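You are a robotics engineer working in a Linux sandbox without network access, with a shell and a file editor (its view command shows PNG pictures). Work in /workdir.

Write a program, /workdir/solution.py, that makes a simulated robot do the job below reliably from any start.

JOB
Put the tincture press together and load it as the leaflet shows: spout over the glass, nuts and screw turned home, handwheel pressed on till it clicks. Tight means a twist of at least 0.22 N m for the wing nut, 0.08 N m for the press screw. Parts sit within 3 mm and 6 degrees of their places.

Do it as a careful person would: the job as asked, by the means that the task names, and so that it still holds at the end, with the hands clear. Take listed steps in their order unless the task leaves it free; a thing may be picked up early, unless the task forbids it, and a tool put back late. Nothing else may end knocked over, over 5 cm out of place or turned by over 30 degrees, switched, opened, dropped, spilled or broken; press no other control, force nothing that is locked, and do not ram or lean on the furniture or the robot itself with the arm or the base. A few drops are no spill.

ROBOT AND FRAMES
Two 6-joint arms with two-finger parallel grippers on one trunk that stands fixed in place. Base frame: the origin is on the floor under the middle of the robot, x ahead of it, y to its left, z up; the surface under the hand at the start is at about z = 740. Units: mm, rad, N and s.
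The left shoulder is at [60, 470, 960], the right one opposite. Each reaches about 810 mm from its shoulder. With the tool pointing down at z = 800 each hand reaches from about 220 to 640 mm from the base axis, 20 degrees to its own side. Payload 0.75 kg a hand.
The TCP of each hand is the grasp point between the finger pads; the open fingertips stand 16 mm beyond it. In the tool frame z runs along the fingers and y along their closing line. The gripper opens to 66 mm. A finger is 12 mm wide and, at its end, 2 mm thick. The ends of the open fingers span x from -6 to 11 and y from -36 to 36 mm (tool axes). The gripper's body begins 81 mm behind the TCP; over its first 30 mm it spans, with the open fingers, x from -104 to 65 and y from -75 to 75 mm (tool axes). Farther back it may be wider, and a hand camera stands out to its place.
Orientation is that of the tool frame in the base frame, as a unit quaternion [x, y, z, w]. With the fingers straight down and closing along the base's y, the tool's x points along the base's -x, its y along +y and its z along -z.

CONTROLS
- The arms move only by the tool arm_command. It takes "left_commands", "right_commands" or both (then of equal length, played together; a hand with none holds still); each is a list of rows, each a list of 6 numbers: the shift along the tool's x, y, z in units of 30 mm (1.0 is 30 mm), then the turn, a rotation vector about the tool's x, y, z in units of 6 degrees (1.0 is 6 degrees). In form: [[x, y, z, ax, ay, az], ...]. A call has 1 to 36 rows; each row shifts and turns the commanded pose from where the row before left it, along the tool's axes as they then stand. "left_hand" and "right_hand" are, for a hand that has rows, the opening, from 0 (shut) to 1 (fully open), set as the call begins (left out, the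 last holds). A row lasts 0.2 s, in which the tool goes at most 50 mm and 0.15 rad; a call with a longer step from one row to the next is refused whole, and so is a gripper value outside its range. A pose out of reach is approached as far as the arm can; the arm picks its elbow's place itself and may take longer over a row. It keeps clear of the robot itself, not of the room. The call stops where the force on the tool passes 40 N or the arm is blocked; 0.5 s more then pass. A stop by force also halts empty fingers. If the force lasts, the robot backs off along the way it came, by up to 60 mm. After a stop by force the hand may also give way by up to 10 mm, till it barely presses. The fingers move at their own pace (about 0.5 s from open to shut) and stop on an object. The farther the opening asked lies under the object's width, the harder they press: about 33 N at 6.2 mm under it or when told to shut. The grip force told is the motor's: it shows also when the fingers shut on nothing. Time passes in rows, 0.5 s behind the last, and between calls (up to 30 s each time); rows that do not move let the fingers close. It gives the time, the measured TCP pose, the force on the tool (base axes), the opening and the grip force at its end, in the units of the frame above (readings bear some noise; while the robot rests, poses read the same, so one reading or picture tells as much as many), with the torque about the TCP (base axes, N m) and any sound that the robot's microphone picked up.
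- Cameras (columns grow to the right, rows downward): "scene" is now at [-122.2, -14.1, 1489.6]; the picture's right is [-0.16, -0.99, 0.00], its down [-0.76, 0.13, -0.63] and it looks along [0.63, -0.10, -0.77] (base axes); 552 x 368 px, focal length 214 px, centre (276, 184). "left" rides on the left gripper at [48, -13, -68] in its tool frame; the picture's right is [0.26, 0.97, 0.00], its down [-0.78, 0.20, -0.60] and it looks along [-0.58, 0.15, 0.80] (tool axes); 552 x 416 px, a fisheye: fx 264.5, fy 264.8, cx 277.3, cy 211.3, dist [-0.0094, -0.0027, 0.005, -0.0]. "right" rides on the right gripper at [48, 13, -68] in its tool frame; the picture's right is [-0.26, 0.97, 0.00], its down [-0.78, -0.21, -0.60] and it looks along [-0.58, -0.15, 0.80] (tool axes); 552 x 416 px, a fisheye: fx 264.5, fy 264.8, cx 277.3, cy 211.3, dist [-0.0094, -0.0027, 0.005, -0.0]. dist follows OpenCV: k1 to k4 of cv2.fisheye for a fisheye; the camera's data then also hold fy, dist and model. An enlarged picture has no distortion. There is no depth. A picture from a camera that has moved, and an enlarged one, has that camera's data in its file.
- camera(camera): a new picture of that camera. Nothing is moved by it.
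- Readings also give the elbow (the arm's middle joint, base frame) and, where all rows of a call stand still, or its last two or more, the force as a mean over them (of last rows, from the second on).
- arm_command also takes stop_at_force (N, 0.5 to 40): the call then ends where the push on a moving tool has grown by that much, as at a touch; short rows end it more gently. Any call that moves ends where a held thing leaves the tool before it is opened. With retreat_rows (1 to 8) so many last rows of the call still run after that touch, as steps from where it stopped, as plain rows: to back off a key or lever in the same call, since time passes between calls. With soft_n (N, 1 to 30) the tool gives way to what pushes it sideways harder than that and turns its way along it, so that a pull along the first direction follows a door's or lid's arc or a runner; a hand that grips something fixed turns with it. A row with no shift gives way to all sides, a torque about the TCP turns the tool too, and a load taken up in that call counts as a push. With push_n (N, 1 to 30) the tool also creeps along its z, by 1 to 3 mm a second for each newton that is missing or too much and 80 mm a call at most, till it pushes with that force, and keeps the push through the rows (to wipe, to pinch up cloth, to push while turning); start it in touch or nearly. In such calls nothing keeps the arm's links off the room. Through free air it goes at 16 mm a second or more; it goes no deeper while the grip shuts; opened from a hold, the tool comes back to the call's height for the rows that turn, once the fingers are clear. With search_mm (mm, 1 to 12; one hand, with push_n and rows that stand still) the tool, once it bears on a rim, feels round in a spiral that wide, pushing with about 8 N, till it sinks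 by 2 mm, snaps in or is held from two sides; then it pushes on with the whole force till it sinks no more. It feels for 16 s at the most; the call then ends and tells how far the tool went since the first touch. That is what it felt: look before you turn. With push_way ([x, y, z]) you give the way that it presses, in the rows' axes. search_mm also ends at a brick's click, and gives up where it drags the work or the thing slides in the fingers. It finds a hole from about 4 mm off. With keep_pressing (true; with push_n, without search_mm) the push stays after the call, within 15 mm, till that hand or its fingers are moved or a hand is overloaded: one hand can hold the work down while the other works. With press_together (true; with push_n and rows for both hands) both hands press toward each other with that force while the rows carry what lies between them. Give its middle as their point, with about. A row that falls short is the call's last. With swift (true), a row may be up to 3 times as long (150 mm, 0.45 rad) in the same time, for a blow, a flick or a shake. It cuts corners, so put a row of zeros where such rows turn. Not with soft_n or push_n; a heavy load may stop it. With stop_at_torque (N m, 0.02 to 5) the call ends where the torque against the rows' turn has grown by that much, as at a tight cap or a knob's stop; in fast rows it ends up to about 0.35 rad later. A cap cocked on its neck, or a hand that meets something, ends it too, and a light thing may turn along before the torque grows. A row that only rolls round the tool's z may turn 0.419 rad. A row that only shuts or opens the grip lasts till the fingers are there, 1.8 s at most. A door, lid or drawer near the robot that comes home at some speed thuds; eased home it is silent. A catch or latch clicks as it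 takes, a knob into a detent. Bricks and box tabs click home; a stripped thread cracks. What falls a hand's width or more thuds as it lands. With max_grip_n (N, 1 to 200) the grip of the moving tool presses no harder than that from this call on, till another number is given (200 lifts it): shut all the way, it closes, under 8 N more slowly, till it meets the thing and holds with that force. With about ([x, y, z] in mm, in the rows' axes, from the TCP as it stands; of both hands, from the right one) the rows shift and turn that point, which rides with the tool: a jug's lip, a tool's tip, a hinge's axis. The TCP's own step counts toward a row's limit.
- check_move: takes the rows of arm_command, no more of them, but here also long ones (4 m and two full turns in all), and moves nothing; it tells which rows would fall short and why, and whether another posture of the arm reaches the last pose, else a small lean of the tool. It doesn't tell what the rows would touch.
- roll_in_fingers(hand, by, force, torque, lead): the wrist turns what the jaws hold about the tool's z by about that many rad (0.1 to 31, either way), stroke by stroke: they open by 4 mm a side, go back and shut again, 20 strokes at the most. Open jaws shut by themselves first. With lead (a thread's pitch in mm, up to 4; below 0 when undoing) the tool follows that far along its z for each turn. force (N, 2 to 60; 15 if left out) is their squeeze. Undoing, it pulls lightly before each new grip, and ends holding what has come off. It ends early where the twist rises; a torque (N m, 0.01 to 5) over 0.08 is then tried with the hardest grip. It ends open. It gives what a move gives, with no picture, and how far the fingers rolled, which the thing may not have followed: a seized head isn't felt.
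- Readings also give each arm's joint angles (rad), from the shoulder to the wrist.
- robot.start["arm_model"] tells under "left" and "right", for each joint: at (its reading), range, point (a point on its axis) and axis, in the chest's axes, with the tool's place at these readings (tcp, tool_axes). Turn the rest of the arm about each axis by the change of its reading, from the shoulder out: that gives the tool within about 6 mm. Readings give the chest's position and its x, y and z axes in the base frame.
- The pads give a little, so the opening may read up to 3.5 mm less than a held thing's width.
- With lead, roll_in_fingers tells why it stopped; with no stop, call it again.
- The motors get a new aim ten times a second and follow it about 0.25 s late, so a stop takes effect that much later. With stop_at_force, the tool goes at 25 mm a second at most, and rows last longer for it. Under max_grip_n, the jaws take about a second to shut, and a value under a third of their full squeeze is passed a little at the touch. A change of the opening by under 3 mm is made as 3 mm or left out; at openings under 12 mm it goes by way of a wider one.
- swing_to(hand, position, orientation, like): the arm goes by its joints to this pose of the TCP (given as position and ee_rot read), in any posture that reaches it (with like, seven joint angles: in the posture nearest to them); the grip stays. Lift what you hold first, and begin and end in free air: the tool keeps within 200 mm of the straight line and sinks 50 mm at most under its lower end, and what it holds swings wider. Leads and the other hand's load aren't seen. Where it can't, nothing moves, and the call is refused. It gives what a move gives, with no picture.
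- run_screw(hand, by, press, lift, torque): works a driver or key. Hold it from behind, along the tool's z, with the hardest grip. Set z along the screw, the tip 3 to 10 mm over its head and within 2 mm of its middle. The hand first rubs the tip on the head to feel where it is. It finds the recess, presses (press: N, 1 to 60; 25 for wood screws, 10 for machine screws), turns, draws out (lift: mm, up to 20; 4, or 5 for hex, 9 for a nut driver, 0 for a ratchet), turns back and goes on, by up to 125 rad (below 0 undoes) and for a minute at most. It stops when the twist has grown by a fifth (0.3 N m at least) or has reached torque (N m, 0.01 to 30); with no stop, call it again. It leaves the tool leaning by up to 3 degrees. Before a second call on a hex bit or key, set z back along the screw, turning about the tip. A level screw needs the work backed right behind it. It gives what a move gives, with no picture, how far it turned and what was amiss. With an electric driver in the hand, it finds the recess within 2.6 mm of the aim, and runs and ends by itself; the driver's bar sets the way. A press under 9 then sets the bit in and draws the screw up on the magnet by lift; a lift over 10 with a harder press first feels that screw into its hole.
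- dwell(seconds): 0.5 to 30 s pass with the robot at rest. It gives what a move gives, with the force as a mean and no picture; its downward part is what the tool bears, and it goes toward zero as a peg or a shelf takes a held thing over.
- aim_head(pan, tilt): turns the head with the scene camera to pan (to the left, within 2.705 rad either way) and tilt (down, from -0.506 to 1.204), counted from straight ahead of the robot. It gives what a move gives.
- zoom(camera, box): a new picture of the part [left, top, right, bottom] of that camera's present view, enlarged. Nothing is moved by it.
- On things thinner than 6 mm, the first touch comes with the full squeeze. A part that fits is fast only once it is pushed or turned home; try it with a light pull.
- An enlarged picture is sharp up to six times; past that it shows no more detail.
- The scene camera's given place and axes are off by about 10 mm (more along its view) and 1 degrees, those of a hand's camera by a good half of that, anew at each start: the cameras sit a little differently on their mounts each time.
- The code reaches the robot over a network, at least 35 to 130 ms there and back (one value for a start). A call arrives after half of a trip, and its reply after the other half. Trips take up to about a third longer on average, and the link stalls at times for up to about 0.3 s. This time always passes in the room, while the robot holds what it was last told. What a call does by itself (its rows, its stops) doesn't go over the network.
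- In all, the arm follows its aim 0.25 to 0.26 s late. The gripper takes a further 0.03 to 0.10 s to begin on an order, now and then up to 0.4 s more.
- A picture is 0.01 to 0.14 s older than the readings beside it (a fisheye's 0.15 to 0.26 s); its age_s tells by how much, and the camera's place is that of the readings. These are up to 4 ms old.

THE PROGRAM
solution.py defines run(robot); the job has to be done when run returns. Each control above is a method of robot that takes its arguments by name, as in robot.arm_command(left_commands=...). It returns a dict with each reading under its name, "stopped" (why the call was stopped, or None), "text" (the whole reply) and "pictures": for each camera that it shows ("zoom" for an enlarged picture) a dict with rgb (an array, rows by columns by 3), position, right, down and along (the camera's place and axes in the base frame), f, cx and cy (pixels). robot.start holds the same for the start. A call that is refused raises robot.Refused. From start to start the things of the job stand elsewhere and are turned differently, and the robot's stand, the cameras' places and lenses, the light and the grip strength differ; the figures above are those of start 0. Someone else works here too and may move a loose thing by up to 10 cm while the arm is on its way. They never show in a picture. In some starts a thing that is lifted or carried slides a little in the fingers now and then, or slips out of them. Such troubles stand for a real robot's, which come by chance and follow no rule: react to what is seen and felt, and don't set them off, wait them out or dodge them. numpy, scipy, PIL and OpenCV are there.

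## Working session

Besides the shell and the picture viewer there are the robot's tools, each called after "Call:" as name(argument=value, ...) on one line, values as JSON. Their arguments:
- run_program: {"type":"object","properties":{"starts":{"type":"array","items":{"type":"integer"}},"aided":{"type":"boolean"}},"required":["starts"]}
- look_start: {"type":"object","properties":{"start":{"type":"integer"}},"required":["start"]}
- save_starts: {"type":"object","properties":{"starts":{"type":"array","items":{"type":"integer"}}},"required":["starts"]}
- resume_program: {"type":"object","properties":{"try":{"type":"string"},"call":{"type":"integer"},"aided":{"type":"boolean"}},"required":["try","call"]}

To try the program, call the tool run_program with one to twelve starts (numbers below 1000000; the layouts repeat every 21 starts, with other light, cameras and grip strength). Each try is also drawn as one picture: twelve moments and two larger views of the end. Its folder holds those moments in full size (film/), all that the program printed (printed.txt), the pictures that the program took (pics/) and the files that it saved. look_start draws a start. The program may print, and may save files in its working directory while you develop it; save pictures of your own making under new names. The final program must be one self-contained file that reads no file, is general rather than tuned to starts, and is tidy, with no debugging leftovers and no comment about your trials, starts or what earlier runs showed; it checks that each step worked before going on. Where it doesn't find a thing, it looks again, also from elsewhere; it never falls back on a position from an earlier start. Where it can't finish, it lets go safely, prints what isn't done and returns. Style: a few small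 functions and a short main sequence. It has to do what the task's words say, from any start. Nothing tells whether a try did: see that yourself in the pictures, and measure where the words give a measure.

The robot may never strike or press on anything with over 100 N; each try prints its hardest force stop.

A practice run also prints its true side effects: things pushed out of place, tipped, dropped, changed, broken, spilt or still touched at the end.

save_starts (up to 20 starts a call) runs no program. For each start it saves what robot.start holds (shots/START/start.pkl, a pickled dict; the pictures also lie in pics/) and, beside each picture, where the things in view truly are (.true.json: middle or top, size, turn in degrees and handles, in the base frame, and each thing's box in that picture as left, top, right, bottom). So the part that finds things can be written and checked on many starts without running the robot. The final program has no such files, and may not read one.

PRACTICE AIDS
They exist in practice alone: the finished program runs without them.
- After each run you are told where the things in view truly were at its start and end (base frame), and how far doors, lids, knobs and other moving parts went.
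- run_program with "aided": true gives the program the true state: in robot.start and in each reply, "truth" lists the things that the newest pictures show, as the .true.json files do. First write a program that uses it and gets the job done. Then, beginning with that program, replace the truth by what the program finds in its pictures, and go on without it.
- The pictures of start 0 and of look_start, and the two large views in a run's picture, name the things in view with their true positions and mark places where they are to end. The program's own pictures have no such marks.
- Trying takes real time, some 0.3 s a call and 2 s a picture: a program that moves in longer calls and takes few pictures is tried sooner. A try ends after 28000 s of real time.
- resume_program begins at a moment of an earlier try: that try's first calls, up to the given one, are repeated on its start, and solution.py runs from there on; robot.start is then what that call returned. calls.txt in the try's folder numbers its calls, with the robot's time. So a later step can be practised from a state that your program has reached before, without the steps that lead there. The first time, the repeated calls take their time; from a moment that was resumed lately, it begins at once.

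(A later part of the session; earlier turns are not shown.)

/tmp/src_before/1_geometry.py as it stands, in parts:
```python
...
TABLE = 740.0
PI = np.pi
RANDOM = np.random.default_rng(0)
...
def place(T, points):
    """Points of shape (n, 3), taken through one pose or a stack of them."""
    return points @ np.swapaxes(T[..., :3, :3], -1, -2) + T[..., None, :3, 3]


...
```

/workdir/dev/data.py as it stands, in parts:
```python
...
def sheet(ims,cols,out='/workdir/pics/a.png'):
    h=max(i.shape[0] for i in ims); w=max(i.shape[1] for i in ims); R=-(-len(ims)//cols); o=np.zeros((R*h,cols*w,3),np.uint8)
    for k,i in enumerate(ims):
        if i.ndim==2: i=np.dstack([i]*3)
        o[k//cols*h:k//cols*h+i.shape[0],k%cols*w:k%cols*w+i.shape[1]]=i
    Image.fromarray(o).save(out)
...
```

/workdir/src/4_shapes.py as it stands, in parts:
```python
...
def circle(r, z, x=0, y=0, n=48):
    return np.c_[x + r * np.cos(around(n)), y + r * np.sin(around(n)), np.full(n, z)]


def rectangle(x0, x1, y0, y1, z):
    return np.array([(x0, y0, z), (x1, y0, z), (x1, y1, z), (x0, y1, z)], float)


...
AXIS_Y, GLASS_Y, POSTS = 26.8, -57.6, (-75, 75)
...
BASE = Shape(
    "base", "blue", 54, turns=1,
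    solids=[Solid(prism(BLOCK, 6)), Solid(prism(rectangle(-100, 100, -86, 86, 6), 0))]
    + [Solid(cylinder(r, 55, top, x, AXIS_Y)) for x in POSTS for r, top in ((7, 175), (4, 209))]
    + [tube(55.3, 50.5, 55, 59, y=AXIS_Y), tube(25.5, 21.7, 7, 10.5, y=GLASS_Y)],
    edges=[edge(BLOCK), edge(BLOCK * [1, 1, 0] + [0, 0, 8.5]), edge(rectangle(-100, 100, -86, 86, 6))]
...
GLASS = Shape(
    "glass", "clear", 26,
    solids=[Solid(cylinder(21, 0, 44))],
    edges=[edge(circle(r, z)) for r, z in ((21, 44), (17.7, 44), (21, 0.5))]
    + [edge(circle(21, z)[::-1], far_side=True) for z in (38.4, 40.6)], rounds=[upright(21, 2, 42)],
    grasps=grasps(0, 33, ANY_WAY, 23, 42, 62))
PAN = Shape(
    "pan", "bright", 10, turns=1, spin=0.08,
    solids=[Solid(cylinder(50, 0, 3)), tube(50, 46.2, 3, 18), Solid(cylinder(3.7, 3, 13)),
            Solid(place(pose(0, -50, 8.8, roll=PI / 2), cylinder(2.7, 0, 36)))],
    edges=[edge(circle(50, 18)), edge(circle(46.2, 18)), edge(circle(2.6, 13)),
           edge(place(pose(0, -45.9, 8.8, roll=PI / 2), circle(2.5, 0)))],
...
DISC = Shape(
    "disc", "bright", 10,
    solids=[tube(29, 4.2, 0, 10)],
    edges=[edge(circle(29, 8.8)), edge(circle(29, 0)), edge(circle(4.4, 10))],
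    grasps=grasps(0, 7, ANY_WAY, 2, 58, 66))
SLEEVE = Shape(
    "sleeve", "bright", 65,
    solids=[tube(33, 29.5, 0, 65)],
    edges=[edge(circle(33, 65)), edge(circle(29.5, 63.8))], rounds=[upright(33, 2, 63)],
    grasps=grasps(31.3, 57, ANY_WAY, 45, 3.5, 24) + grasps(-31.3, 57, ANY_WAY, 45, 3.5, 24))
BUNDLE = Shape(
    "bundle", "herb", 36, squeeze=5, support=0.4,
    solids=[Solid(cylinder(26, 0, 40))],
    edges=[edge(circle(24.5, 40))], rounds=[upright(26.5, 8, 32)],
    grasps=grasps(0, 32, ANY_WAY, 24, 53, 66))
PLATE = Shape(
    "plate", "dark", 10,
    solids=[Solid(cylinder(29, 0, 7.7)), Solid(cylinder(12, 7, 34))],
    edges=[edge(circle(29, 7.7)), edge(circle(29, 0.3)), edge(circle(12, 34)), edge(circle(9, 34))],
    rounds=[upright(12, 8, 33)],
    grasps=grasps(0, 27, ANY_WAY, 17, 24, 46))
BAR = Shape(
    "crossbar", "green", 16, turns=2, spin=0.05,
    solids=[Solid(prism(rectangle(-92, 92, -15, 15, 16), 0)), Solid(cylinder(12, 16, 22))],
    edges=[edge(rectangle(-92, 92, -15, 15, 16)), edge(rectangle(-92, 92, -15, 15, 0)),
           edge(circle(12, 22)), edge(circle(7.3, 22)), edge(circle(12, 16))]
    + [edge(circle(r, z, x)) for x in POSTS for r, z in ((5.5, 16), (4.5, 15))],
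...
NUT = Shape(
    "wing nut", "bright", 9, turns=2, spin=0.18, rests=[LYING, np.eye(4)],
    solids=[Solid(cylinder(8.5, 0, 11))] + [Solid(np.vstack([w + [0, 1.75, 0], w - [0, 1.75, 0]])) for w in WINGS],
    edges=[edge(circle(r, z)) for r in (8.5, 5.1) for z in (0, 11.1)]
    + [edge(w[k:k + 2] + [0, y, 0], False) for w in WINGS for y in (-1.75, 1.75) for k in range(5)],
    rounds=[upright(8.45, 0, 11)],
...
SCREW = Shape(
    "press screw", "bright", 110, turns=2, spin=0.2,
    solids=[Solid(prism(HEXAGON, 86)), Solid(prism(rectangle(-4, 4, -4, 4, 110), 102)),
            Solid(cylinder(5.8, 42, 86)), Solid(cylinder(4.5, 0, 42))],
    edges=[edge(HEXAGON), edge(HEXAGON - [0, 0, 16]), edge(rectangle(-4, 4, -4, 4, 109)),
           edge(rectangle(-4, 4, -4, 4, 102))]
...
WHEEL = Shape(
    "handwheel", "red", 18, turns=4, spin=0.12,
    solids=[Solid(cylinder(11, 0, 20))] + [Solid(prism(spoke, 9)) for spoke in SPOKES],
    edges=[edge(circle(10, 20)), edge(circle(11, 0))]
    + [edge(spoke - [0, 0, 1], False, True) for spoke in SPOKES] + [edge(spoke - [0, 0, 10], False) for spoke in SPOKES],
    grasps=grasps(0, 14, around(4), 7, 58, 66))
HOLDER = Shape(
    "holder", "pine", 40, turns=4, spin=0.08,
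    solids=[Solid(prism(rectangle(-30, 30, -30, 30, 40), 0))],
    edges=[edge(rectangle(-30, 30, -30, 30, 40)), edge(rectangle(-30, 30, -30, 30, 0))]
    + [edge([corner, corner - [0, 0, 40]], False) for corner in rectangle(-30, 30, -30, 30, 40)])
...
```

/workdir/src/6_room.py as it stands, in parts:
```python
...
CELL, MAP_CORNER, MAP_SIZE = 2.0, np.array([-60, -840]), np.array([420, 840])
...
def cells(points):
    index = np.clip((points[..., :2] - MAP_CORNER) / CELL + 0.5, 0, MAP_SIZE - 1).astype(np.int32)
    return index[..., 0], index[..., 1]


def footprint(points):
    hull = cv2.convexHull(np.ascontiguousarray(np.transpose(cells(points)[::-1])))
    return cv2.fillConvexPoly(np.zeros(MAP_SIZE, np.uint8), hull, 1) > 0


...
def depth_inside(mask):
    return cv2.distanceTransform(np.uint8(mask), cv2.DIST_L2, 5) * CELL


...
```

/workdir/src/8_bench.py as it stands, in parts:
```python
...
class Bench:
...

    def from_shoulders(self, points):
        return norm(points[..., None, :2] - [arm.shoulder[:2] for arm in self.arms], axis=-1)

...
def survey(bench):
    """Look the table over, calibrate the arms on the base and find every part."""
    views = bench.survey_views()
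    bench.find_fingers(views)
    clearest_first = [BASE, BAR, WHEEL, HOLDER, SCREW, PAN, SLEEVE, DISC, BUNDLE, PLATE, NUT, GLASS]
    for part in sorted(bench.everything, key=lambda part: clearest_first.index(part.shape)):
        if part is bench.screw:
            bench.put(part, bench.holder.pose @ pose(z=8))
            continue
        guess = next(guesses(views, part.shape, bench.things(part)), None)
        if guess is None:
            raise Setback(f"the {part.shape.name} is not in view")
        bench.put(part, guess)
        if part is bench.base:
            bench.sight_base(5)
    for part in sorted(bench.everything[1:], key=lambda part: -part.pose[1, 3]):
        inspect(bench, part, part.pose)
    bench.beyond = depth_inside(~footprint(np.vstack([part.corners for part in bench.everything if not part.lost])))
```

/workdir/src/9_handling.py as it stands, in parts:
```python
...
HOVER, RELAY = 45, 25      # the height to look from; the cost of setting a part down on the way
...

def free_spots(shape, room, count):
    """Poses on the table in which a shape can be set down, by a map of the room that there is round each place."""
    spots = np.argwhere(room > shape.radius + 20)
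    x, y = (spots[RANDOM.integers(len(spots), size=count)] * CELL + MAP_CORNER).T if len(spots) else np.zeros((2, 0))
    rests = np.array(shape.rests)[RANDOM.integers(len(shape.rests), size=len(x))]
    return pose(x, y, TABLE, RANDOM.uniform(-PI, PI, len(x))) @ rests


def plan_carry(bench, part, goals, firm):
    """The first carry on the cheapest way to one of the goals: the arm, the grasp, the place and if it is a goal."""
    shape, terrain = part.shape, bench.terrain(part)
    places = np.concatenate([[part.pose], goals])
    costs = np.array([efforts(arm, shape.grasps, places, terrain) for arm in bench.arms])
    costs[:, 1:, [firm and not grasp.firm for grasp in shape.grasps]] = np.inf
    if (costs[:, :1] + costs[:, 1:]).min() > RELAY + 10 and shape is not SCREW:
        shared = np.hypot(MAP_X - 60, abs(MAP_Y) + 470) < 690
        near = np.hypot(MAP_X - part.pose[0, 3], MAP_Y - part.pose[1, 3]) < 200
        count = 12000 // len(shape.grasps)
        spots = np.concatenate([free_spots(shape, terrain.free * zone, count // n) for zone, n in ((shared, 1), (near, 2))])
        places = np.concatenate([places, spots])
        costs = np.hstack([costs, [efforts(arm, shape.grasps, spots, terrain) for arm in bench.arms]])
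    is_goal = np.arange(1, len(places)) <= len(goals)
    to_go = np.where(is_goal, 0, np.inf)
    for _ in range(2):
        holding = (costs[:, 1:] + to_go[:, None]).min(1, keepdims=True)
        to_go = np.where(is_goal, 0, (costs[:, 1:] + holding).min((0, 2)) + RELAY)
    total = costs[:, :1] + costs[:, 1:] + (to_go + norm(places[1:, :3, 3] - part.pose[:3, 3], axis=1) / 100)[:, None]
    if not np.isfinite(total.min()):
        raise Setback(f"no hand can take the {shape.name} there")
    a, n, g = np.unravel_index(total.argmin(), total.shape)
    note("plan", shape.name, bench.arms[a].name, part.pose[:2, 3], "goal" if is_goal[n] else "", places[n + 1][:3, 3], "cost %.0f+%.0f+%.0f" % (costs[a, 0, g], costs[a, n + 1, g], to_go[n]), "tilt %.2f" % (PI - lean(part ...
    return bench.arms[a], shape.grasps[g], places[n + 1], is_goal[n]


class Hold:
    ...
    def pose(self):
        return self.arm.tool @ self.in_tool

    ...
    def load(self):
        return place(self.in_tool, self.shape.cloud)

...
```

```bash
    return pose(track[..., 0], track[..., 1], TABLE, np.transpose(yaws)) @ pose(*-post)


def gaps(paths, part):
    """How far the base's foot keeps from a part at each pose of the paths."""
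    points = place(inv(paths), place(part.pose, part.shape.cloud[::3]))
    return (abs(points[..., :2]) - [100, 86]).max(-1).min(-1)


def in_the_way(paths, part):
    """For each path, by how much it comes too near to a part."""
    gap = gaps(paths, part)
    return (np.minimum(gap[..., :1] - 3 + np.linspace(0, 30, gap.shape[-1]), 22) - gap).max(-1).clip(0, None)


def slide_costs(bench, paths):
    ends = paths[:, -1]
    short, centre = shortfall(bench, ends), bench.from_shoulders(place(ends, WORKED_AT)[:, 0])
    costs = 2 * np.maximum(short + 28, 0) + 100 * (short > -5) + 3 * in_the_way(paths, bench.holder)
    costs += 0.03 * norm((ends - paths[:, 0])[:, :2, 3], axis=1) + 10 * abs(heading(inv(paths[:, 0]) @ ends))
    for part in bench.parts:
        stretch = 0.15 * (np.maximum(centre - 560, 0) + np.maximum(bench.from_shoulders(part.pose[:3, 3]) - 560, 0)).min(1)
        costs += 3 * stretch if part is bench.screw else np.where(in_the_way(paths, part), RELAY, np.minimum(stretch, RELAY))
    off_table = bench.beyond[cells(place(ends, rectangle(-100, 100, -86, 86, 0)))].max(1)
    return costs + 3 * np.maximum(off_table - 25, 0)


def hemmed_in(bench, part, base):
    """Whether the finished press, at a pose, leaves the hands too little room to pick a part up."""
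    things = [(FRAME, base), (SCREW, base @ bench.screw.seat), (HOLDER, bench.holder.pose)]
    crowded, alone = (min(efforts(arm, part.shape.grasps, part.pose[None], Terrain(some, bench.beyond)).min()
                          for arm in bench.arms) for some in (things, things[2:]))
    return crowded > alone + 25


def plan_slide(bench):
    """The arm, its grasp of a post, the tool's shift and the base's path for the best straight pull."""
    start, options = bench.base.pose, []
    targets = np.transpose(mesh(np.arange(220, 640, 20), np.arange(-360, 420, 20)))
    for post, grips in zip(WORKED_AT[1:3], np.split(np.array(BASE.grasps), 2)):
        shifts = targets - place(start, post[None])[0, :2]
        paths = slides(start, post, shifts)
        options += zip(slide_costs(bench, paths), shifts, paths, [grips] * len(shifts))
    best = np.inf, None
    for cost, shift, path, grips in sorted(options, key=lambda option: option[0])[:150]:
        if cost + 15 > best[0]:
            break
        stages = [(pose(*share * shift) @ start, [(BASE, T)] + bench.things(*bench.everything[2:], bench.base) + [(SCREW, bench.screw.pose)])
                  for share, T in zip((0, 0.5, 1), path[::6])]
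        costs = np.max([[efforts(arm, grips, T[None], terrain)[0] for arm in bench.arms]
                        for T, terrain in ((T, Terrain(things, bench.beyond)) for T, things in stages)], 0)
        if cost + costs.min() < best[0] and not hemmed_in(bench, bench.screw, path[-1]):
            a, g = np.unravel_index(costs.argmin(), costs.shape)
            best = cost + costs.min(), (bench.arms[a], grips[g], shift, path)
            note("slide", "%.0f+%.0f" % (cost, costs.min()), bench.arms[a].name, shift, path[-1][:2, 3], "turn %.0f" % (57.3 * heading(inv(start) @ path[-1])), "short", shortfall(bench, path[-1:]), "holder", gaps(path, bench.holder)[::3])
    if best[1] is None:
        raise Setback("no hand can slide the base within reach")
    return best[1]


def clear_way(bench, path):
    """Set aside the parts that lie in the base's path, or that the press would hem in at its end."""
    for part in bench.parts:
        if part is not bench.screw and (in_the_way(path, part) or gaps(path[-1], part) < 150 and hemmed_in(bench, part, path[-1])):
            terrain = Terrain(bench.things(part) + [(BASE, T) for T in path] + [(FRAME, path[-1])], bench.beyond)
            spots = free_spots(part.shape, terrain.free - 12, 24000 // len(part.shape.grasps))
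            firm, far = [grasp for grasp in part.shape.grasps if grasp.firm], bench.from_shoulders(path[-1, :3, 3])
            later = np.min([efforts(arm, firm, spots, terrain).min(1) + 0.15 * max(d - 560, 0) for arm, d in zip(bench.arms, far)], 0)
            set_down(bench, fetch(bench, part, spots[np.argsort(later)[:len(spots) // 3]], False))


def slide(bench, arm, grasp, shift, path):
    approach(bench, arm, bench.base, grasp)
    arm.grip(0)
    note("post", arm.gap)
    arm.glide(pose(*shift + 8 * unit(shift)) @ arm.planned, 8)
    note("slid", arm.gap, arm.force, (arm.tool - arm.planned)[:3, 3], arm.reply["stopped"])
    bench.put(bench.base, path[-1])
    release(arm, grasp.opening)
    views, bench.base.lost = bench.views_round(path[-1]), True
    if not any(inspect(bench, bench.base, guess) for guess in guesses(views, BASE, bench.things(), 1)):
        raise Setback("the base is not where it was pulled to")
    note("SLID", untwist(inv(path[-1]) @ bench.base.pose) * DEG, shortfall(bench, bench.base.pose[None]))


def bring_base_near(bench):
    """Slide the base to where upright hands reach its studs and its screw."""
    for _ in range(4):
        if shortfall(bench, bench.base.pose[None])[0] <= 0 and not hemmed_in(bench, bench.screw, bench.base.pose):
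            bench.sight_base(3)
            return clear_way(bench, bench.base.pose[None])
        plan = plan_slide(bench)
        clear_way(bench, plan[-1])
        checkpoint(bench, "slide")
        slide(bench, *plan)
    raise Setback("the base does not come within reach")


E
cat > src/9t_threads.py <<'E'
# ---------------------------------------------------------------- turning and pressing

def upright_grasp(bench, part):
    """The arm and the grasp that put the wrist's last axis on the part's own, with room to roll both ways."""
    options = []
    upright = [grasp for grasp in part.shape.grasps if grasp.firm and lean(grasp.tool) > PI - 0.01]
    for arm in bench.arms:
        for grasp, cost in zip(upright, efforts(arm, upright, part.pose[None], bench.terrain(part))[0]):
            tool = pose(*-grasp.tool[:2, 3]) @ grasp.tool
            roll = arm.side * arm.inverse(part.pose @ tool)[5]
            options.append((cost + 20 * abs(roll + 0.3), arm, Grasp(tool, grasp.width, grasp.opening)))
    cost, arm, grasp = min(options, key=lambda option: option[0])
    if not np.isfinite(cost):
        raise Setback(f"no hand can turn the {part.shape.name}")
    return arm, grasp


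def tighten(arm, twist_wanted):
    """Turn on in small steps; whether the wrist's reading reached the wanted twist."""
    for _ in range(30):
        arm.send(np.vstack([arm.roll(0.035), np.zeros((2, 6))]))
        tell(arm, np.eye(4), "more")
        if arm.torque >= twist_wanted:
            return True
    return False


def turn_home(bench, part):
    """Turn a part down its thread in half turns, following its lead, until it is tight."""
    arm, grasp = upright_grasp(bench, part)
    approach(bench, arm, part, grasp)
    to_go = (part.pose - bench.base.pose @ part.seat)[2, 3]
    friction = [0.1]
    note("to go", to_go)
    for stroke in range(int(2 * part.drop / part.pitch) + 8):
        angle = max(2 - arm.side * arm.plan[5], 0.1)
        depth = np.clip(angle / (2 * PI) * part.pitch + (stroke == 0), 0, max(to_go, 0))
        share, to_go = np.linspace(0, 1, 9), to_go - depth
        rows = arm.rows(arm.inverse(arm.planned @ pose(z=share * depth, yaw=share * angle)), turn=0.14)
        stopped = not arm.send(np.vstack([np.zeros(6), rows]), 0, stop_at_torque=max(part.twist, 0.12))
        tell(arm, bench.base.pose @ part.seat @ grasp.tool, "turn %d" % stroke)
        part.pose = bench.base.pose @ part.seat @ pose(z=max(to_go, 0), yaw=heading(inv(bench.base.pose) @ arm.tool @ inv(grasp.tool)))
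        if stopped and tighten(arm, part.twist + 0.12 + np.median(friction)):
            part.pose = bench.base.pose @ part.seat @ pose(yaw=heading(inv(bench.base.pose) @ arm.tool @ inv(grasp.tool)))
            release(arm, grasp.opening)
            locate(bench, arm, bench.base)
            locate(bench, arm, part)
            return
        arm.send(np.vstack([np.zeros(6), arm.roll(-PI)]), grasp.opening)
        friction.append(abs(arm.torque))
    raise Setback(f"the {part.shape.name} does not come tight")


def press_home(bench, part):
    """Press on the handwheel's hub with the shut fingertips until it clicks."""
    tips = grasps(0, part.shape.height, ANY_WAY, part.shape.height, 0, 0, (0, 0.15))
    costs = np.array([efforts(arm, tips, part.pose[None], bench.terrain(part))[0] for arm in bench.arms])
    a, g = np.unravel_index(costs.argmin(), costs.shape)
    arm, tool = bench.arms[a], tips[g].tool
    bench.travel(arm, pose(z=25) @ part.pose @ tool)
    locate(bench, arm, part)
    arm.grip(0)
    arm.settle(pose(z=8) @ part.pose @ tool, 1.5)
    arm.glide(part.pose @ tool, 5)
    for force in (18, 24, 30, 30):
        if not any(hand.heard_snap for hand in bench.arms):
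            arm.push(force)
            tell(arm, part.pose @ tool, "press %d" % force)
    release(arm, 0)
    arm.grip(WIDEST)
    if not any(hand.heard_snap for hand in bench.arms):
        raise Setback("the handwheel does not click")


E
cat > src/9z_main.py <<'E'
# ---------------------------------------------------------------- the job

def mount(bench, part):
    """Put one part on the press and make it fast, from whatever state it is in."""
    if part is bench.wheel:
        if not inspect(bench, bench.screw, bench.screw.pose):
            raise Setback("the screw's square cannot be made out")
        part.seat = pose(*part.seat[:3, 3], heading(inv(bench.base.pose) @ bench.screw.pose))
        for arm in bench.arms:
            arm.heard_snap &= part.mounted
    slack = part.drop + 3 if part.pitch or part is bench.wheel else 0
    if not sits(bench, part, slack):
        put_on(bench, part)
        if not sits(bench, part, slack):
            raise Setback(f"the {part.shape.name} did not go into its place")
    part.mounted = True
    checkpoint(bench, part.shape.name + " on")
    if part.pitch:
        turn_home(bench, part)
    if part is bench.wheel:
        press_home(bench, part)
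    if slack and not sits(bench, part):
        raise Setback(f"the {part.shape.name} is not home")


def free_hands(bench):
    """Put back what is still held, and lift the open fingers off whatever they are at."""
    hold = bench.hold
    if hold and hold.arm.gap > max(hold.grasp.width - 15, 1.5):
        try:
            set_down(bench, hold.origin)
        except Setback:
            if bench.hold:
                let_go(bench)
    elif hold:
        bench.hold, hold.part.pose = None, pose(*hold.pose[:2, 3], hold.origin[2, 3]) @ pose(*-hold.origin[:3, 3]) @ hold.origin
    for arm in bench.arms:
        if arm.tool[2, 3] < TABLE + 270:
            arm.restart()
            release(arm, arm.gap + 8, 50)
        arm.grip(WIDEST)


def persist(bench, step, *arguments):
    """Do a step; after a setback, free the hands, find what is lost and try again."""
    for tries_left in range(5, -1, -1):
        try:
            for part in bench.everything:
                if part.lost and step is not survey:
                    find(bench, part)
            return step(bench, *arguments)
        except Setback as setback:
            note("SETBACK", setback, [arm.reply["stopped"] for arm in bench.arms])
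            free_hands(bench)
            if not tries_left:
                raise


def work(bench, first=0):
    if not first:
        persist(bench, survey)
        checkpoint(bench, "surveyed")
    if first < 2:
        persist(bench, bring_base_near)
    for n, part in list(enumerate(bench.parts))[max(first - 2, 0):]:
        checkpoint(bench, "step%d" % (n + 2))
        persist(bench, mount, part)
    for arm in bench.arms:
        bench.park(arm)
E
cat > dev/note.py <<'E'

NOTES = []; CHECKS = {}; FIRST = [0]; DEG = np.array([1, 1, 1, 57.3, 57.3, 57.3])
def calls(): return FIRST[0] + len(LOG.log) - 1
def note(*a):
    NOTES.append(' '.join(str(np.round(x, 1)) if isinstance(x, np.ndarray) else str(x) for x in (calls(),) + a))
def snapshot(b):
    h = b.hold
    return dict(call=calls(), beyond=b.beyond.astype(np.float16)[::4, ::4], bases=list(b.bases), seat=b.wheel.seat,
                sightings=[(b.arms.index(v.arm), v.read, v.in_tool, T, n) for v, T, n in b.sightings],
                arms=[{k: np.copy(v) for k, v in vars(a).items() if k in ('offsets', 'mount_error', 'sag', 'aim', 'plan', 'way', 'fingers_seen', 'heard_snap')} for a in b.arms],
                parts=[(p.pose, p.mounted, p.lost) for p in b.everything],
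                hold=h and (b.arms.index(h.arm), b.parts.index(h.part), h.grasp.__dict__, h.in_tool, h.origin))
def restore(b, st):
    import types
    for a, d in zip(b.arms, st['arms']): vars(a).update(d)
    for p, (T, m, l) in zip(b.everything, st['parts']): p.pose, p.mounted, p.lost = T, m, l
    b.beyond = st['beyond'].astype(np.float32).repeat(4, 0).repeat(4, 1); b.bases = st['bases']; b.wheel.seat = st['seat']
    b.sightings = [(types.SimpleNamespace(arm=b.arms[a], read=r, in_tool=i), T, n) for a, r, i, T, n in st['sightings']]
    if st['hold']:
        a, p, g, T, o = st['hold']; h = b.hold = Hold.__new__(Hold)
        h.arm, h.part, h.grasp, h.shape, h.in_tool, h.origin = b.arms[a], b.parts[p], Grasp(**g), b.parts[p].shape, T, o
def checkpoint(b, name): CHECKS[name] = snapshot(b); note('CHECKPOINT', name)
def wrap(body, resume=None):
    """resume: (run folder, checkpoint name or None)"""
    def run(robot):
        global LOG
        t0 = time.time(); LOG = Logged(robot); origin = robot.start
        if resume:
            folder = '/workdir/runs/' + resume[0]
            whole = pickle.load(open(folder + '/state.pkl', 'rb')); st = whole['checks'][resume[1]] if resume[1] else whole
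            FIRST[0] = st['call']; origin = whole['origin']
            now = LOG.start; LOG.start = origin; b = Bench(LOG); LOG.start = now
            for a in b.arms: a.take(now if 'left_position' in now else origin)
            restore(b, st)
        else: b = Bench(LOG)
        try: body(b)
        except Exception: import traceback; NOTES.append(traceback.format_exc()); print(NOTES[-1].splitlines()[-1])
        LOG.save(); open('notes.txt', 'w').write('\n'.join(NOTES) + '\n')
        pickle.dump(dict(snapshot(b), checks=CHECKS, origin=origin), open('state.pkl', 'wb'))
        print('real %d' % (time.time() - t0), sum('SETBACK' in n for n in NOTES), 'setbacks')
    return run
E
echo "run = wrap(work)" > dev/all.py
python3 - <<'E'
p='/workdir/dev/data.py'; s=open(p).read()
a=s.index('def load_bench'); s=s[:a]+'''S.pickle=pickle; exec(open('/workdir/dev/note.py').read(),S.__dict__); DEG=S.DEG
def load_bench(run, check=None):
    whole=pickle.load(open('/workdir/runs/%s/state.pkl'%run,'rb')); st=whole['checks'][check] if check else whole
    r=Stub(); r.start=whole['origin']; b=Bench(r); S.restore(b,st)
    for a in b.arms: a.read=a.plan
    return b
def true_bench(s):
    r=Stub(); r.start=pickle.load(open('/workdir/shots/%s/start.pkl'%s,'rb')); b=Bench(r)
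    for t in truths(s):
        sh,T=true_pose(t)
        for p in b.everything:
            if p.shape is sh and p.lost: b.put(p,T); break
    if b.holder.lost and not b.screw.lost: b.put(b.holder,b.screw.pose@pose(z=-8))
    if b.screw.lost and not b.holder.lost: b.put(b.screw,b.holder.pose@pose(z=8))
    b.beyond=depth_inside(~footprint(np.vstack([p.corners for p in b.everything if not p.lost])))
    return b
S.note=lambda *a: print(*[np.round(x,1) if isinstance(x,np.ndarray) else x for x in a]); S.checkpoint=lambda *a: None
'''
open(p,'w').write(s)
E
./build.sh note.py tell.py all.py && cat > dev/t27.py <<'E'
from data import *
LINES=[]
S.note=lambda *a: LINES.append(' '.join(str(np.round(x) if isinstance(x,np.ndarray) else x) for x in a))
def pick(b,arm,part,grasp): b.held=part; part.lost=True
def set_down(b,spot): b.put(b.held,spot)
def slide(b,arm,grasp,shift,path): b.put(b.base,path[-1]); PATHS.append(path)
S.pick,S.set_down,S.slide=pick,set_down,slide; S.Bench.sight_base=lambda *a:0
for s in map(int,sys.argv[1:]):
    b=true_bench(s); LINES.clear(); PATHS=[]; t0=time.time()
    missing=[p.shape.name for p in b.everything if p.lost]; b.parts=[p for p in b.parts if not p.lost]; before=b.things(); msg='ok'
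    try:
        S.bring_base_near(b); after=b.things(); n0=len(LINES); t1=time.time()
        for part in b.parts:
            seats=part.seat@pose(yaw=around(24 if part.pitch else part.shape.turns or 24))
            goal=S.fetch(b,part,b.base.pose@pose(z=part.drop)@seats,True); b.put(part,pose(z=-part.drop*(not part.pitch))@goal); part.mounted=True
            if part.pitch: S.upright_grasp(b,part); part.pose=pose(z=-part.drop)@goal
    except Setback as e: msg=str(e); after=b.things(); n0=len(LINES); t1=time.time()
    print(s,msg,missing,'%.0f+%.0fs'%(t1-t0,time.time()-t1),'aside',sum(l.startswith('plan') for l in LINES[:n0]),'carries',len(LINES)-n0,'slides',len(PATHS),[l for l in LINES if l.startswith('slide')][-1:],flush=True)
    pickle.dump(([(k.name,T) for k,T in before],[(k.name,T) for k,T in after],PATHS,list(LINES)),open('/tmp/plan%d.pkl'%s,'wb'))
E
cd dev; export OMP_NUM_THREADS=1 OPENBLAS_NUM_THREADS=1; (timeout 560 python3 t27.py 0 1 2 3 > /tmp/a1 2>&1 & timeout 560 python3 t27.py 4 5 6 7 > /tmp/a2 2>&1; wait; cat /tmp/a1 /tmp/a2)
```

```text
1565 solution.py
Traceback (most recent call last):
  File "/workdir/dev/t27.py", line 12, in <module>
    S.bring_base_near(b); after=b.things(); n0=len(LINES); t1=time.time()
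    ~~~~~~~~~~~~~~~~~^^^
  File "S", line 1354, in bring_base_near
  File "S", line 1330, in clear_way
  File "S", line 1194, in fetch
  File "S", line 1079, in plan_carry
ValueError: zero-size array to reduction operation minimum which has no identity
Traceback (most recent call last):
  File "/workdir/dev/t27.py", line 12, in <module>
    S.bring_base_near(b); after=b.things(); n0=len(LINES); t1=time.time()
    ~~~~~~~~~~~~~~~~~^^^
  File "S", line 1354, in bring_base_near
  File "S", line 1330, in clear_way
  File "S", line 1194, in fetch
  File "S", line 1079, in plan_carry
ValueError: zero-size array to reduction operation minimum which has no identity
```

```bash
cd /workdir && python3 - <<'E'
p='src/8_bench.py'; s=open(p).read()
s=s.replace('''    bench.beyond = depth_inside(~footprint(np.vstack([part.corners for part in bench.everything if not part.lost])))
''','''    bench.mark_out()
''')
s=s.replace('''    def from_shoulders(''','''    def mark_out(self):
        """Take the stretch that the things lie on for table, short of the leaflet behind it."""
        corners = np.vstack([part.corners for part in self.everything if not part.lost])
        low, high = corners.min(0), corners.max(0)
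        self.beyond = depth_inside(~footprint(np.vstack([corners, rectangle(low[0], min(high[0], 520), low[1], high[1], 0)])))

    def from_shoulders(''')
open(p,'w').write(s)
p='src/9_handling.py'; s=open(p).read()
a=s.index('def free_spots'); b=s.index('def plan_carry')
s=s[:a]+'''def free_spots(shape, room, count):
    """Poses on the table in which a shape can be set down, by a map of the room that there is round each place."""
    x, y = (RANDOM.permutation(np.argwhere(room > 30))[:20 * count] * CELL + MAP_CORNER).T
    spots = pose(x, y, TABLE, RANDOM.uniform(-PI, PI, len(x))) @ RANDOM.choice(shape.rests, len(x))
    return spots[room[cells(place(spots, shape.cloud))].min(1) > 20][:count]


'''+s[b:]
s=s.replace("(costs[:, :1] + costs[:, 1:]).min() > RELAY + 10","(costs[:, :1] + costs[:, 1:]).min(initial=np.inf) > RELAY + 10")
open(p,'w').write(s)
p='src/9s_base.py'; s=open(p).read()
s=s.replace("terrain.free - 12","terrain.free - 8")
open(p,'w').write(s)
p='dev/data.py'; s=open(p).read()
s=s.replace("b.beyond=depth_inside(~footprint(np.vstack([p.corners for p in b.everything if not p.lost])))","b.mark_out()")
open(p,'w').write(s)
E
cd dev; export OMP_NUM_THREADS=1 OPENBLAS_NUM_THREADS=1; (timeout 560 python3 t27.py 0 1 2 3 > /tmp/a1 2>&1 & timeout 560 python3 t27.py 4 5 6 7 > /tmp/a2 2>&1; wait; cat /tmp/a1 /tmp/a2)
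```

```text
0 no hand can take the wing nut there [] 20+0s aside 15 carries 0 slides 1 ['slide 142+14 right [-357.  -54.] [299. -49.] turn 75 short [-49.] holder [45. 53. 52. 54. 81.]']
1 ok [] 11+11s aside 2 carries 15 slides 1 ['slide 69+7 left [-115.  -35.] [300.  21.] turn 6 short [-32.] holder [140. 140. 142. 144. 148.]']
2 no hand can take the wing nut there [] 16+0s aside 9 carries 0 slides 1 ['slide 215+10 right [-304.  114.] [359.  53.] turn -91 short [-13.] holder [ 31.  44.  81. 127. 129.]']
3 ok [] 11+9s aside 4 carries 14 slides 1 ['slide 88+7 right [-267.   37.] [308.  42.] turn -82 short [-26.] holder [ 62.  62. 102.  70. 100.]']
4 no hand can take the wing nut there [] 21+0s aside 13 carries 0 slides 1 ['slide 132+9 right [-299.   68.] [309.  79.] turn -89 short [-24.] holder [ 39.  55.  60. 118. 121.]']
5 ok [] 10+10s aside 2 carries 14 slides 1 ['slide 93+9 left [-261.  -57.] [313. -93.] turn 72 short [-28.] holder [ 96. 112. 132. 139. 157.]']
6 ok [] 11+9s aside 3 carries 13 slides 1 ['slide 98+10 right [-319.   96.] [296.  83.] turn -90 short [-25.] holder [ 59.  56.  74. 119. 103.]']
7 no hand can take the wing nut there [] 12+0s aside 11 carries 0 slides 1 ['slide 281+7 left [-283. -131.] [355.  54.] turn 91 short [-8.] holder [113. 104. 106. 118. 140.]']
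```

```bash
cd /workdir/dev && rm -f ../pics/a.png && cat > t28.py <<'E'
from data import *
SH={k.name:k for k in (BASE,GLASS,PAN,DISC,SLEEVE,BUNDLE,PLATE,BAR,NUT,SCREW,WHEEL,HOLDER)}
ims=[]; K=.36
for s in map(int,sys.argv[1:]):
    before,after,paths,lines=pickle.load(open('/tmp/plan%d.pkl'%s,'rb'))
    im=np.full((230,470,3),255,np.uint8); P=lambda p:np.round(np.c_[260-p[:,1]*K,290-p[:,0]*K]*16).astype(np.int32)
    for side in(1,-1):
        c=P(np.array([[60,470*side]]))[0]
        for r in(515,650): cv2.circle(im,tuple(c.tolist()),int(r*K*16),(200,200,200),1,cv2.LINE_AA,4)
    for path in paths:
        for T in path[::2]: cv2.polylines(im,[P(place(T,rectangle(-100,100,-86,86,0)))],True,(190,200,255),1,cv2.LINE_AA,4)
    for lst,fill in((before,0),(after,1)):
      for n,T in lst:
        sh=SH[n]; col={'blue':(60,90,200),'green':(0,150,0),'red':(220,0,0),'pine':(230,160,0),'dark':(0,0,0),'herb':(150,150,0),'clear':(0,200,200)}.get(sh.colour,(150,150,150))
        if sh is NUT: col=(200,0,200)
        h=cv2.convexHull(P(place(T,sh.corners)))
        cv2.fillConvexPoly(im,h,col,cv2.LINE_AA,4) if fill else cv2.polylines(im,[h],True,col,1,cv2.LINE_AA,4)
        if sh is BASE:
            for x in POSTS: cv2.circle(im,tuple(P(place(T,np.array([[x,AXIS_Y,0]])))[0].tolist()),40,(255,255,255) if fill else col,-1,cv2.LINE_AA,4)
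    cv2.putText(im,str(s),(4,16),0,.55,(0,0,0),1); ims.append(im)
sheet(ims,4)
E
python3 t28.py 0 1 2 3 4 5 6 7; python3 -c "
import pickle
for s in (0,7,3): print(*pickle.load(open('/tmp/plan%d.pkl'%s,'rb'))[3][:22],sep='\n'); print()"
```

```text
slide 142+14 right [-357.  -54.] [299. -49.] turn 75 short [-49.] holder [45. 53. 52. 54. 81.]
plan pan left [389.  88.] goal [430. 186. 740.] cost 0+0+0 tilt 0.00
plan crossbar right [ 332. -155.] goal [ 312. -216.  740.] cost 0+1+0 tilt 0.00
plan wing nut right [377. -20.] goal [ 300. -280.  748.] cost 0+3+0 tilt 0.00
plan wing nut right [ 449. -101.] goal [344. 126. 740.] cost 8+10+0 tilt 0.70
plan glass left [322. 360.] goal [310.   8. 748.] cost 2+5+0 tilt 0.00
plan pan left [430. 186.] goal [293. -75. 796.] cost 5+7+0 tilt 0.40
plan disc left [266. 125.] goal [293. -75. 800.] cost 8+16+0 tilt 0.60
plan sleeve left [325. 261.] goal [293. -75. 800.] cost 0+9+0 tilt 0.00
plan bundle left [412. 358.] goal [293. -75. 846.] cost 5+7+0 tilt 0.40
plan plate right [ 373. -337.] goal [293. -75. 850.] cost 0+0+0 tilt 0.00
plan crossbar right [ 312. -216.] goal [293. -75. 915.] cost 2+0+0 tilt 0.00
plan wing nut right [ 300. -280.]  [ 287. -220.  748.] cost 3+2+72 tilt 0.00
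plan wing nut right [ 287. -220.]  [ 312. -244.  740.] cost 10+9+27 tilt 0.85
plan wing nut right [ 312. -244.] goal [367. -90. 939.] cost 1+1+0 tilt 0.00
plan wing nut left [344. 126.]  [290. 144. 740.] cost 0+0+97 tilt 0.00

slide 281+7 left [-283. -131.] [355.  54.] turn 91 short [-8.] holder [113. 104. 106. 118. 140.]
plan disc left [314. 219.] goal [346. 238. 740.] cost 1+0+0 tilt 0.00
plan crossbar left [483. -35.] goal [550. 322. 740.] cost 9+7+0 tilt 0.55
plan wing nut left [342. -38.] goal [ 324. -130.  740.] cost 10+12+0 tilt 0.85
plan wing nut left [332.  99.] goal [324. -74. 740.] cost 17+10+0 tilt 0.70
plan glass left [321. 313.] goal [355.  -4. 748.] cost 1+4+0 tilt 0.00
plan pan left [584. 424.] goal [355.  80. 796.] cost 0+2+0 tilt 0.00
plan disc left [346. 238.] goal [355.  80. 800.] cost 0+16+0 tilt 0.00
plan sleeve left [437. 414.] goal [355.  80. 800.] cost 0+1+0 tilt 0.00
plan bundle left [473. 505.] goal [355.  80. 846.] cost 0+0+0 tilt 0.00
plan plate right [ 405. -101.] goal [355.  80. 850.] cost 5+10+0 tilt 0.40
plan crossbar left [550. 322.] goal [355.  80. 915.] cost 0+0+0 tilt 0.00

slide 88+7 right [-267.   37.] [308.  42.] turn -82 short [-26.] holder [ 62.  62. 102.  70. 100.]
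plan glass left [247.  43.] goal [524. 188. 740.] cost 0+0+0 tilt 0.00
plan wing nut right [197. -79.]  [ 234. -109.  748.] cost 6+4+46 tilt 0.30
plan wing nut left [ 234. -109.] goal [350. 224. 740.] cost 13+10+0 tilt 0.85
plan wing nut right [251. -15.] goal [ 252. -104.  740.] cost 19+9+0 tilt 0.85
plan glass left [524. 188.] goal [353.   5. 748.] cost 0+2+0 tilt 0.00
plan pan left [446. 305.] goal [287.  58. 796.] cost 0+2+0 tilt 0.00
plan disc left [269. 328.] goal [287.  58. 800.] cost 7+26+0 tilt 0.60
plan sleeve left [299. 442.] goal [287.  58. 800.] cost 1+2+0 tilt 0.00
plan bundle left [247. 203.] goal [287.  58. 846.] cost 1+0+0 tilt 0.00
plan plate right [ 468. -311.] goal [287.  58. 850.] cost 2+8+0 tilt 0.20
plan crossbar right [ 289. -197.] goal [287.  58. 915.] cost 3+8+0 tilt 0.20
plan wing nut left [350. 224.] goal [240.   0. 939.] cost 1+2+0 tilt 0.00
plan wing nut right [ 252. -104.]  [ 242. -138.  740.] cost 2+0+114 tilt 0.00
plan wing nut right [ 242. -138.]  [410. -76. 740.] cost 0+1+108 tilt 0.00
plan wing nut right [410. -76.]  [200. -72. 740.] cost 1+16+43 tilt 0.00
plan wing nut left [200. -72.] goal [334. 117. 939.] cost 17+1+0 tilt 0.00
plan press screw right [ 418. -181.] goal [287.  58. 893.] cost 5+7+0 tilt 0.40
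plan handwheel right [ 509. -179.] goal [287.  58. 983.] cost 6+8+0 tilt 0.40
```

View /workdir/pics/a.png

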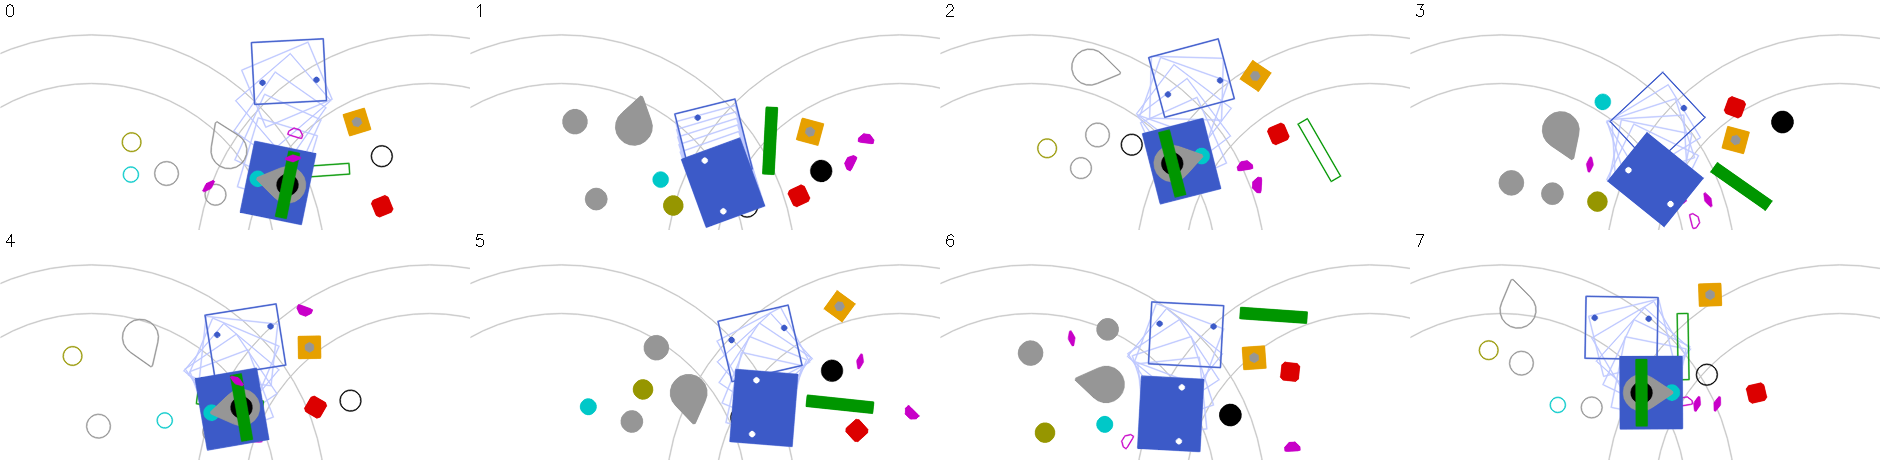

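```bash
cd /workdir && grep -h -E "wing nut|SEATED|down|^[0-9]+ (off|depth|at|search)" runs/02[0-5]_start14/notes.txt | cut -c1-150 | head -90
```

```text
357 hand wing nut 0.62 gap 15.8 [ 0.9 -0.3 -2.2  0.2  1.3 -0.2]
358 off [-0.9  0.5 16.   0.   0.4  0.2]
363 hand wing nut 0.63 gap 15.8 [ 0.9 -0.3 -2.4  0.   1.7 -0.3]
364 off [ 0.2  0.2  0.1  0.4  0.1 -0.2]
365 down [-0.1 -0.  -3. ] roll -2.693 aim -2.703 [1.3 0.6 2.4] tq -0.02 gap 15.8 t 759.2 
366 down [ 0.  -0.1 -3.6] roll -2.693 aim -2.703 [1.2 0.2 1.5] tq -0.02 gap 15.8 t 760.6 
365 down -4 [ 0.2 -0.2 -3.7] roll -2.693 aim -2.701 [ 0.7 -0.4  2.8] tq -0.06 gap 15.8 t 759.2 
366 down -6 [ 0.1 -0.2 -5.2] roll -2.693 aim -2.701 [ 1.8 -0.2  2.1] tq -0.02 gap 15.8 t 760.6 
367 down -8 [-0.2 -0.  -8.4] roll -2.693 aim -2.701 [ 2.7 -1.2  2. ] tq 0.01 gap 15.8 t 762.0 
368 down -10 [ 0.3 -0.3 -9.3] roll -2.693 aim -2.702 [ 3.3 -1.4  3.8] tq -0.02 gap 15.8 t 763.3 
369 down -12 [ 0.3 -0.3 -9.3] roll -2.693 aim -2.702 [ 2.7 -0.5  7.3] tq 0.01 gap 15.8 t 764.7 
369 CHECKPOINT down
420 plan wing nut right [ 390.1 -100.8  748.5] cost 0+0+71 tilt 0.00
424 locate wing nut 0.84 [-4.4  1.9  2.2]
427 locate wing nut 0.86 [0.  0.1 0.1]
428 at [ 2.3  0.2 -0.9  0.2  0.2  0.1]
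431 hand wing nut 0.94 gap 38.8 [-2.8  0.8  0.5  0.8 -0.4 -0.8]
434 hand wing nut 0.93 gap 38.8 [-2.7  0.8  0.4  1.  -0.5 -0.9]
436 down [-1.1  1.7  0.5]
440 locate wing nut 0.37 [ 0.7 -3.3 -0.9]
    set_down(b, spot)
  File "solution.py", line 982, in set_down
<run_path>.Setback: the wing nut is not where it was
441 locate wing nut 0.81 [-5.1  2.3  1.5]
441 plan wing nut right [382.4 -99.5 748.5] cost 4+0+71 tilt 0.31
445 locate wing nut 0.80 [ 0.8 -0.8 -0.1]
450 locate wing nut 0.87 [ 0.5  0.5 -0.1]
451 at [-0.9  1.1 -0.2 -0.3 -0.4 -0.1]
454 hand wing nut 0.97 gap 10.8 [ 1.5  1.1 -1.7  0.3  0.1 -0.7]
457 hand wing nut 0.96 gap 10.8 [ 1.6  1.1 -1.8  0.3  0.2 -0.7]
459 down [2.6 2.2 2.4]
463 locate wing nut 0.87 [ 1.  3. -0.]
463 plan wing nut right [385.5 -98.  748.5] cost 3+0+71 tilt 0.24
465 locate wing nut 0.84 [-0.1 -1.2  0.1]
467 locate wing nut 0.88 [ 0.2  0.2 -0.4]
468 at [-0.1 -0.9 -0.5 -0.3 -0.1  0.1]
471 hand wing nut 0.95 gap 10.8 [ 1.2  0.4  0.8 -0.1 -0.2  0.1]
473 hand wing nut 0.94 gap 10.8 [ 1.2  0.5  0.7 -0.2 -0.7 -0.2]
475 down [0.8 0.2 1.4]
479 locate wing nut 0.83 [2.2 3.  1.1]
479 plan wing nut right [407.  -73.6 748.5] cost 2+0+71 tilt 0.18
481 locate wing nut 0.88 [-1.1 -0.7 -0.2]
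485 locate wing nut 0.89 [ 0.4  0.5 -0.3]
486 at [-1.4  1.6 -3.4  0.2 -0.4 -0.4]
489 hand wing nut 0.97 gap 10.5 [ 2.6  0.8  2.5  0.4  2.  -0.8]
491 hand wing nut 0.97 gap 10.5 [ 2.6  0.9  2.3  0.3  2.7 -0.8]
493 down [-0.8 -0.3  2.5]
497 locate wing nut 0.83 [-2.4  1.4 -0.3]
497 plan wing nut right [ 384.5 -115.6  748.5] cost 0+4+71 tilt 0.04
499 locate wing nut 0.91 [ 0.  -0.2 -0.5]
503 locate wing nut 0.75 [-0.3  0.4 -0.5]
504 at [ 2.5  2.1 -1.7 -0.5  0.5 -0.2]
507 hand wing nut 0.32 gap 11.8 [-0.7  0.8  4.5 -0.4  0.1  0.4]
<run_path>.Setback: the wing nut does not sit right in the hand
441 locate wing nut 0.79 [-4.9  2.3  1.5]
441 plan wing nut left [348.  -4. 740.] cost 8+10+28 tilt 0.70
445 locate wing nut 0.89 [ 0.4 -1.8 -0.7]
448 locate wing nut 0.94 [0.  0.1 0.5]
449 at [-0.2 -1.5 -1.8  0.3 -0.1  0.2]
452 hand wing nut 0.94 gap 38.4 [  1.   -1.3   1.5 -12.2   0.6  -9.2]
454 hand wing nut 0.94 gap 38.4 [  1.   -1.5   1.5 -13.1   0.1  -9.5]
456 down [ 0.8 -2.2  0.2]
460 locate wing nut 0.66 [-0.5 -0.5  0.7]
460 plan wing nut left goal cost 0+3+0 tilt 0.00
463 locate wing nut 0.62 [ 1.3 -0.9  0.5]
465 locate wing nut 0.57 [ 0.  -0.1 -0.2]
466 at [-2.1  0.8  0.8  0.3 -0.7 -0.1]
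469 hand wing nut 0.67 gap 15.8 [ 2.2 -0.5 -1.3 -0.1  1.1  0.8]
469 CHECKPOINT wing nut held
471 hand wing nut 0.58 gap 15.8 [ 2.1 -0.4 -1.1 -0.   1.4  0.3]
472 off [-3.5 -2.9 12.   0.1  1.1  0.5]
477 hand wing nut 0.62 gap 15.8 [ 2.1 -0.4 -1.3 -0.   1.8  0.4]
478 off [-0.2 -0.3 -0.7 -0.   0.4  0.1]
479 depth 11 [ 0.3 -2.1 17.7] [ 1.9 -2.3 12.7]
480 search [-0.6  1.2  7.1] [-3.   0.6  0. ] , tilt: [0.543, 0.887]
481 depth 5.5 [ 0.7 -0.   7.9] [-8.4  2.6  0.6]
481 CHECKPOINT wing nut in
486 locate wing nut 0.63 [-0.2  0.2  0.4]
486 SEATED [ -0.2   0.6   8.5  -0.1  -0.5 -76.8]
486 CHECKPOINT wing nut seated
489 locate wing nut 0.63 [-0.3 -0.3  0.1]
494 locate wing nut 0.62 [ 0.3 -0.2 -0.5]
495 at [-0.   1.1 -0.3  0.  -0.   0. ]
495 CHECKPOINT wing nut0
497 CHECKPOINT wing nut1
499 CHECKPOINT wing nut2
501 CHECKPOINT wing nut3
503 CHECKPOINT wing nut4
505 CHECKPOINT wing nut5
507 CHECKPOINT wing nut6
```

```bash
cd /workdir/dev && rm -f ../pics/a.png && ls ../runs/025_start14/pics | grep png | tr '\n' ' ' && cat > t29.py <<'E'
from data import *
fs=[f'/workdir/runs/025_start14/pics/{n}' for n in sorted(os.listdir('/workdir/runs/025_start14/pics')) if n.endswith('zoom.png')]
sheet([cv2.resize(np.array(Image.open(f).convert('RGB')),None,fx=.7,fy=.7,interpolation=cv2.INTER_AREA) for f in fs[:15]],5)
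E
python3 t29.py
```

```text
500_zoom.png 501_zoom.png 505_zoom.png 508_zoom.png 512_zoom.png 514_zoom.png 520_zoom.png 523_zoom.png 526_zoom.png 530_zoom.png 532_zoom.png 533_left.png 538_zoom.png 539_left.png 546_left.png 547_zoom.png 550_zoom.png 556_zoom.png 598_left.png 599_zoom.png 602_zoom.png 606_zoom.png 610_zoom.png 612_zoom.png 613_left.png 
```

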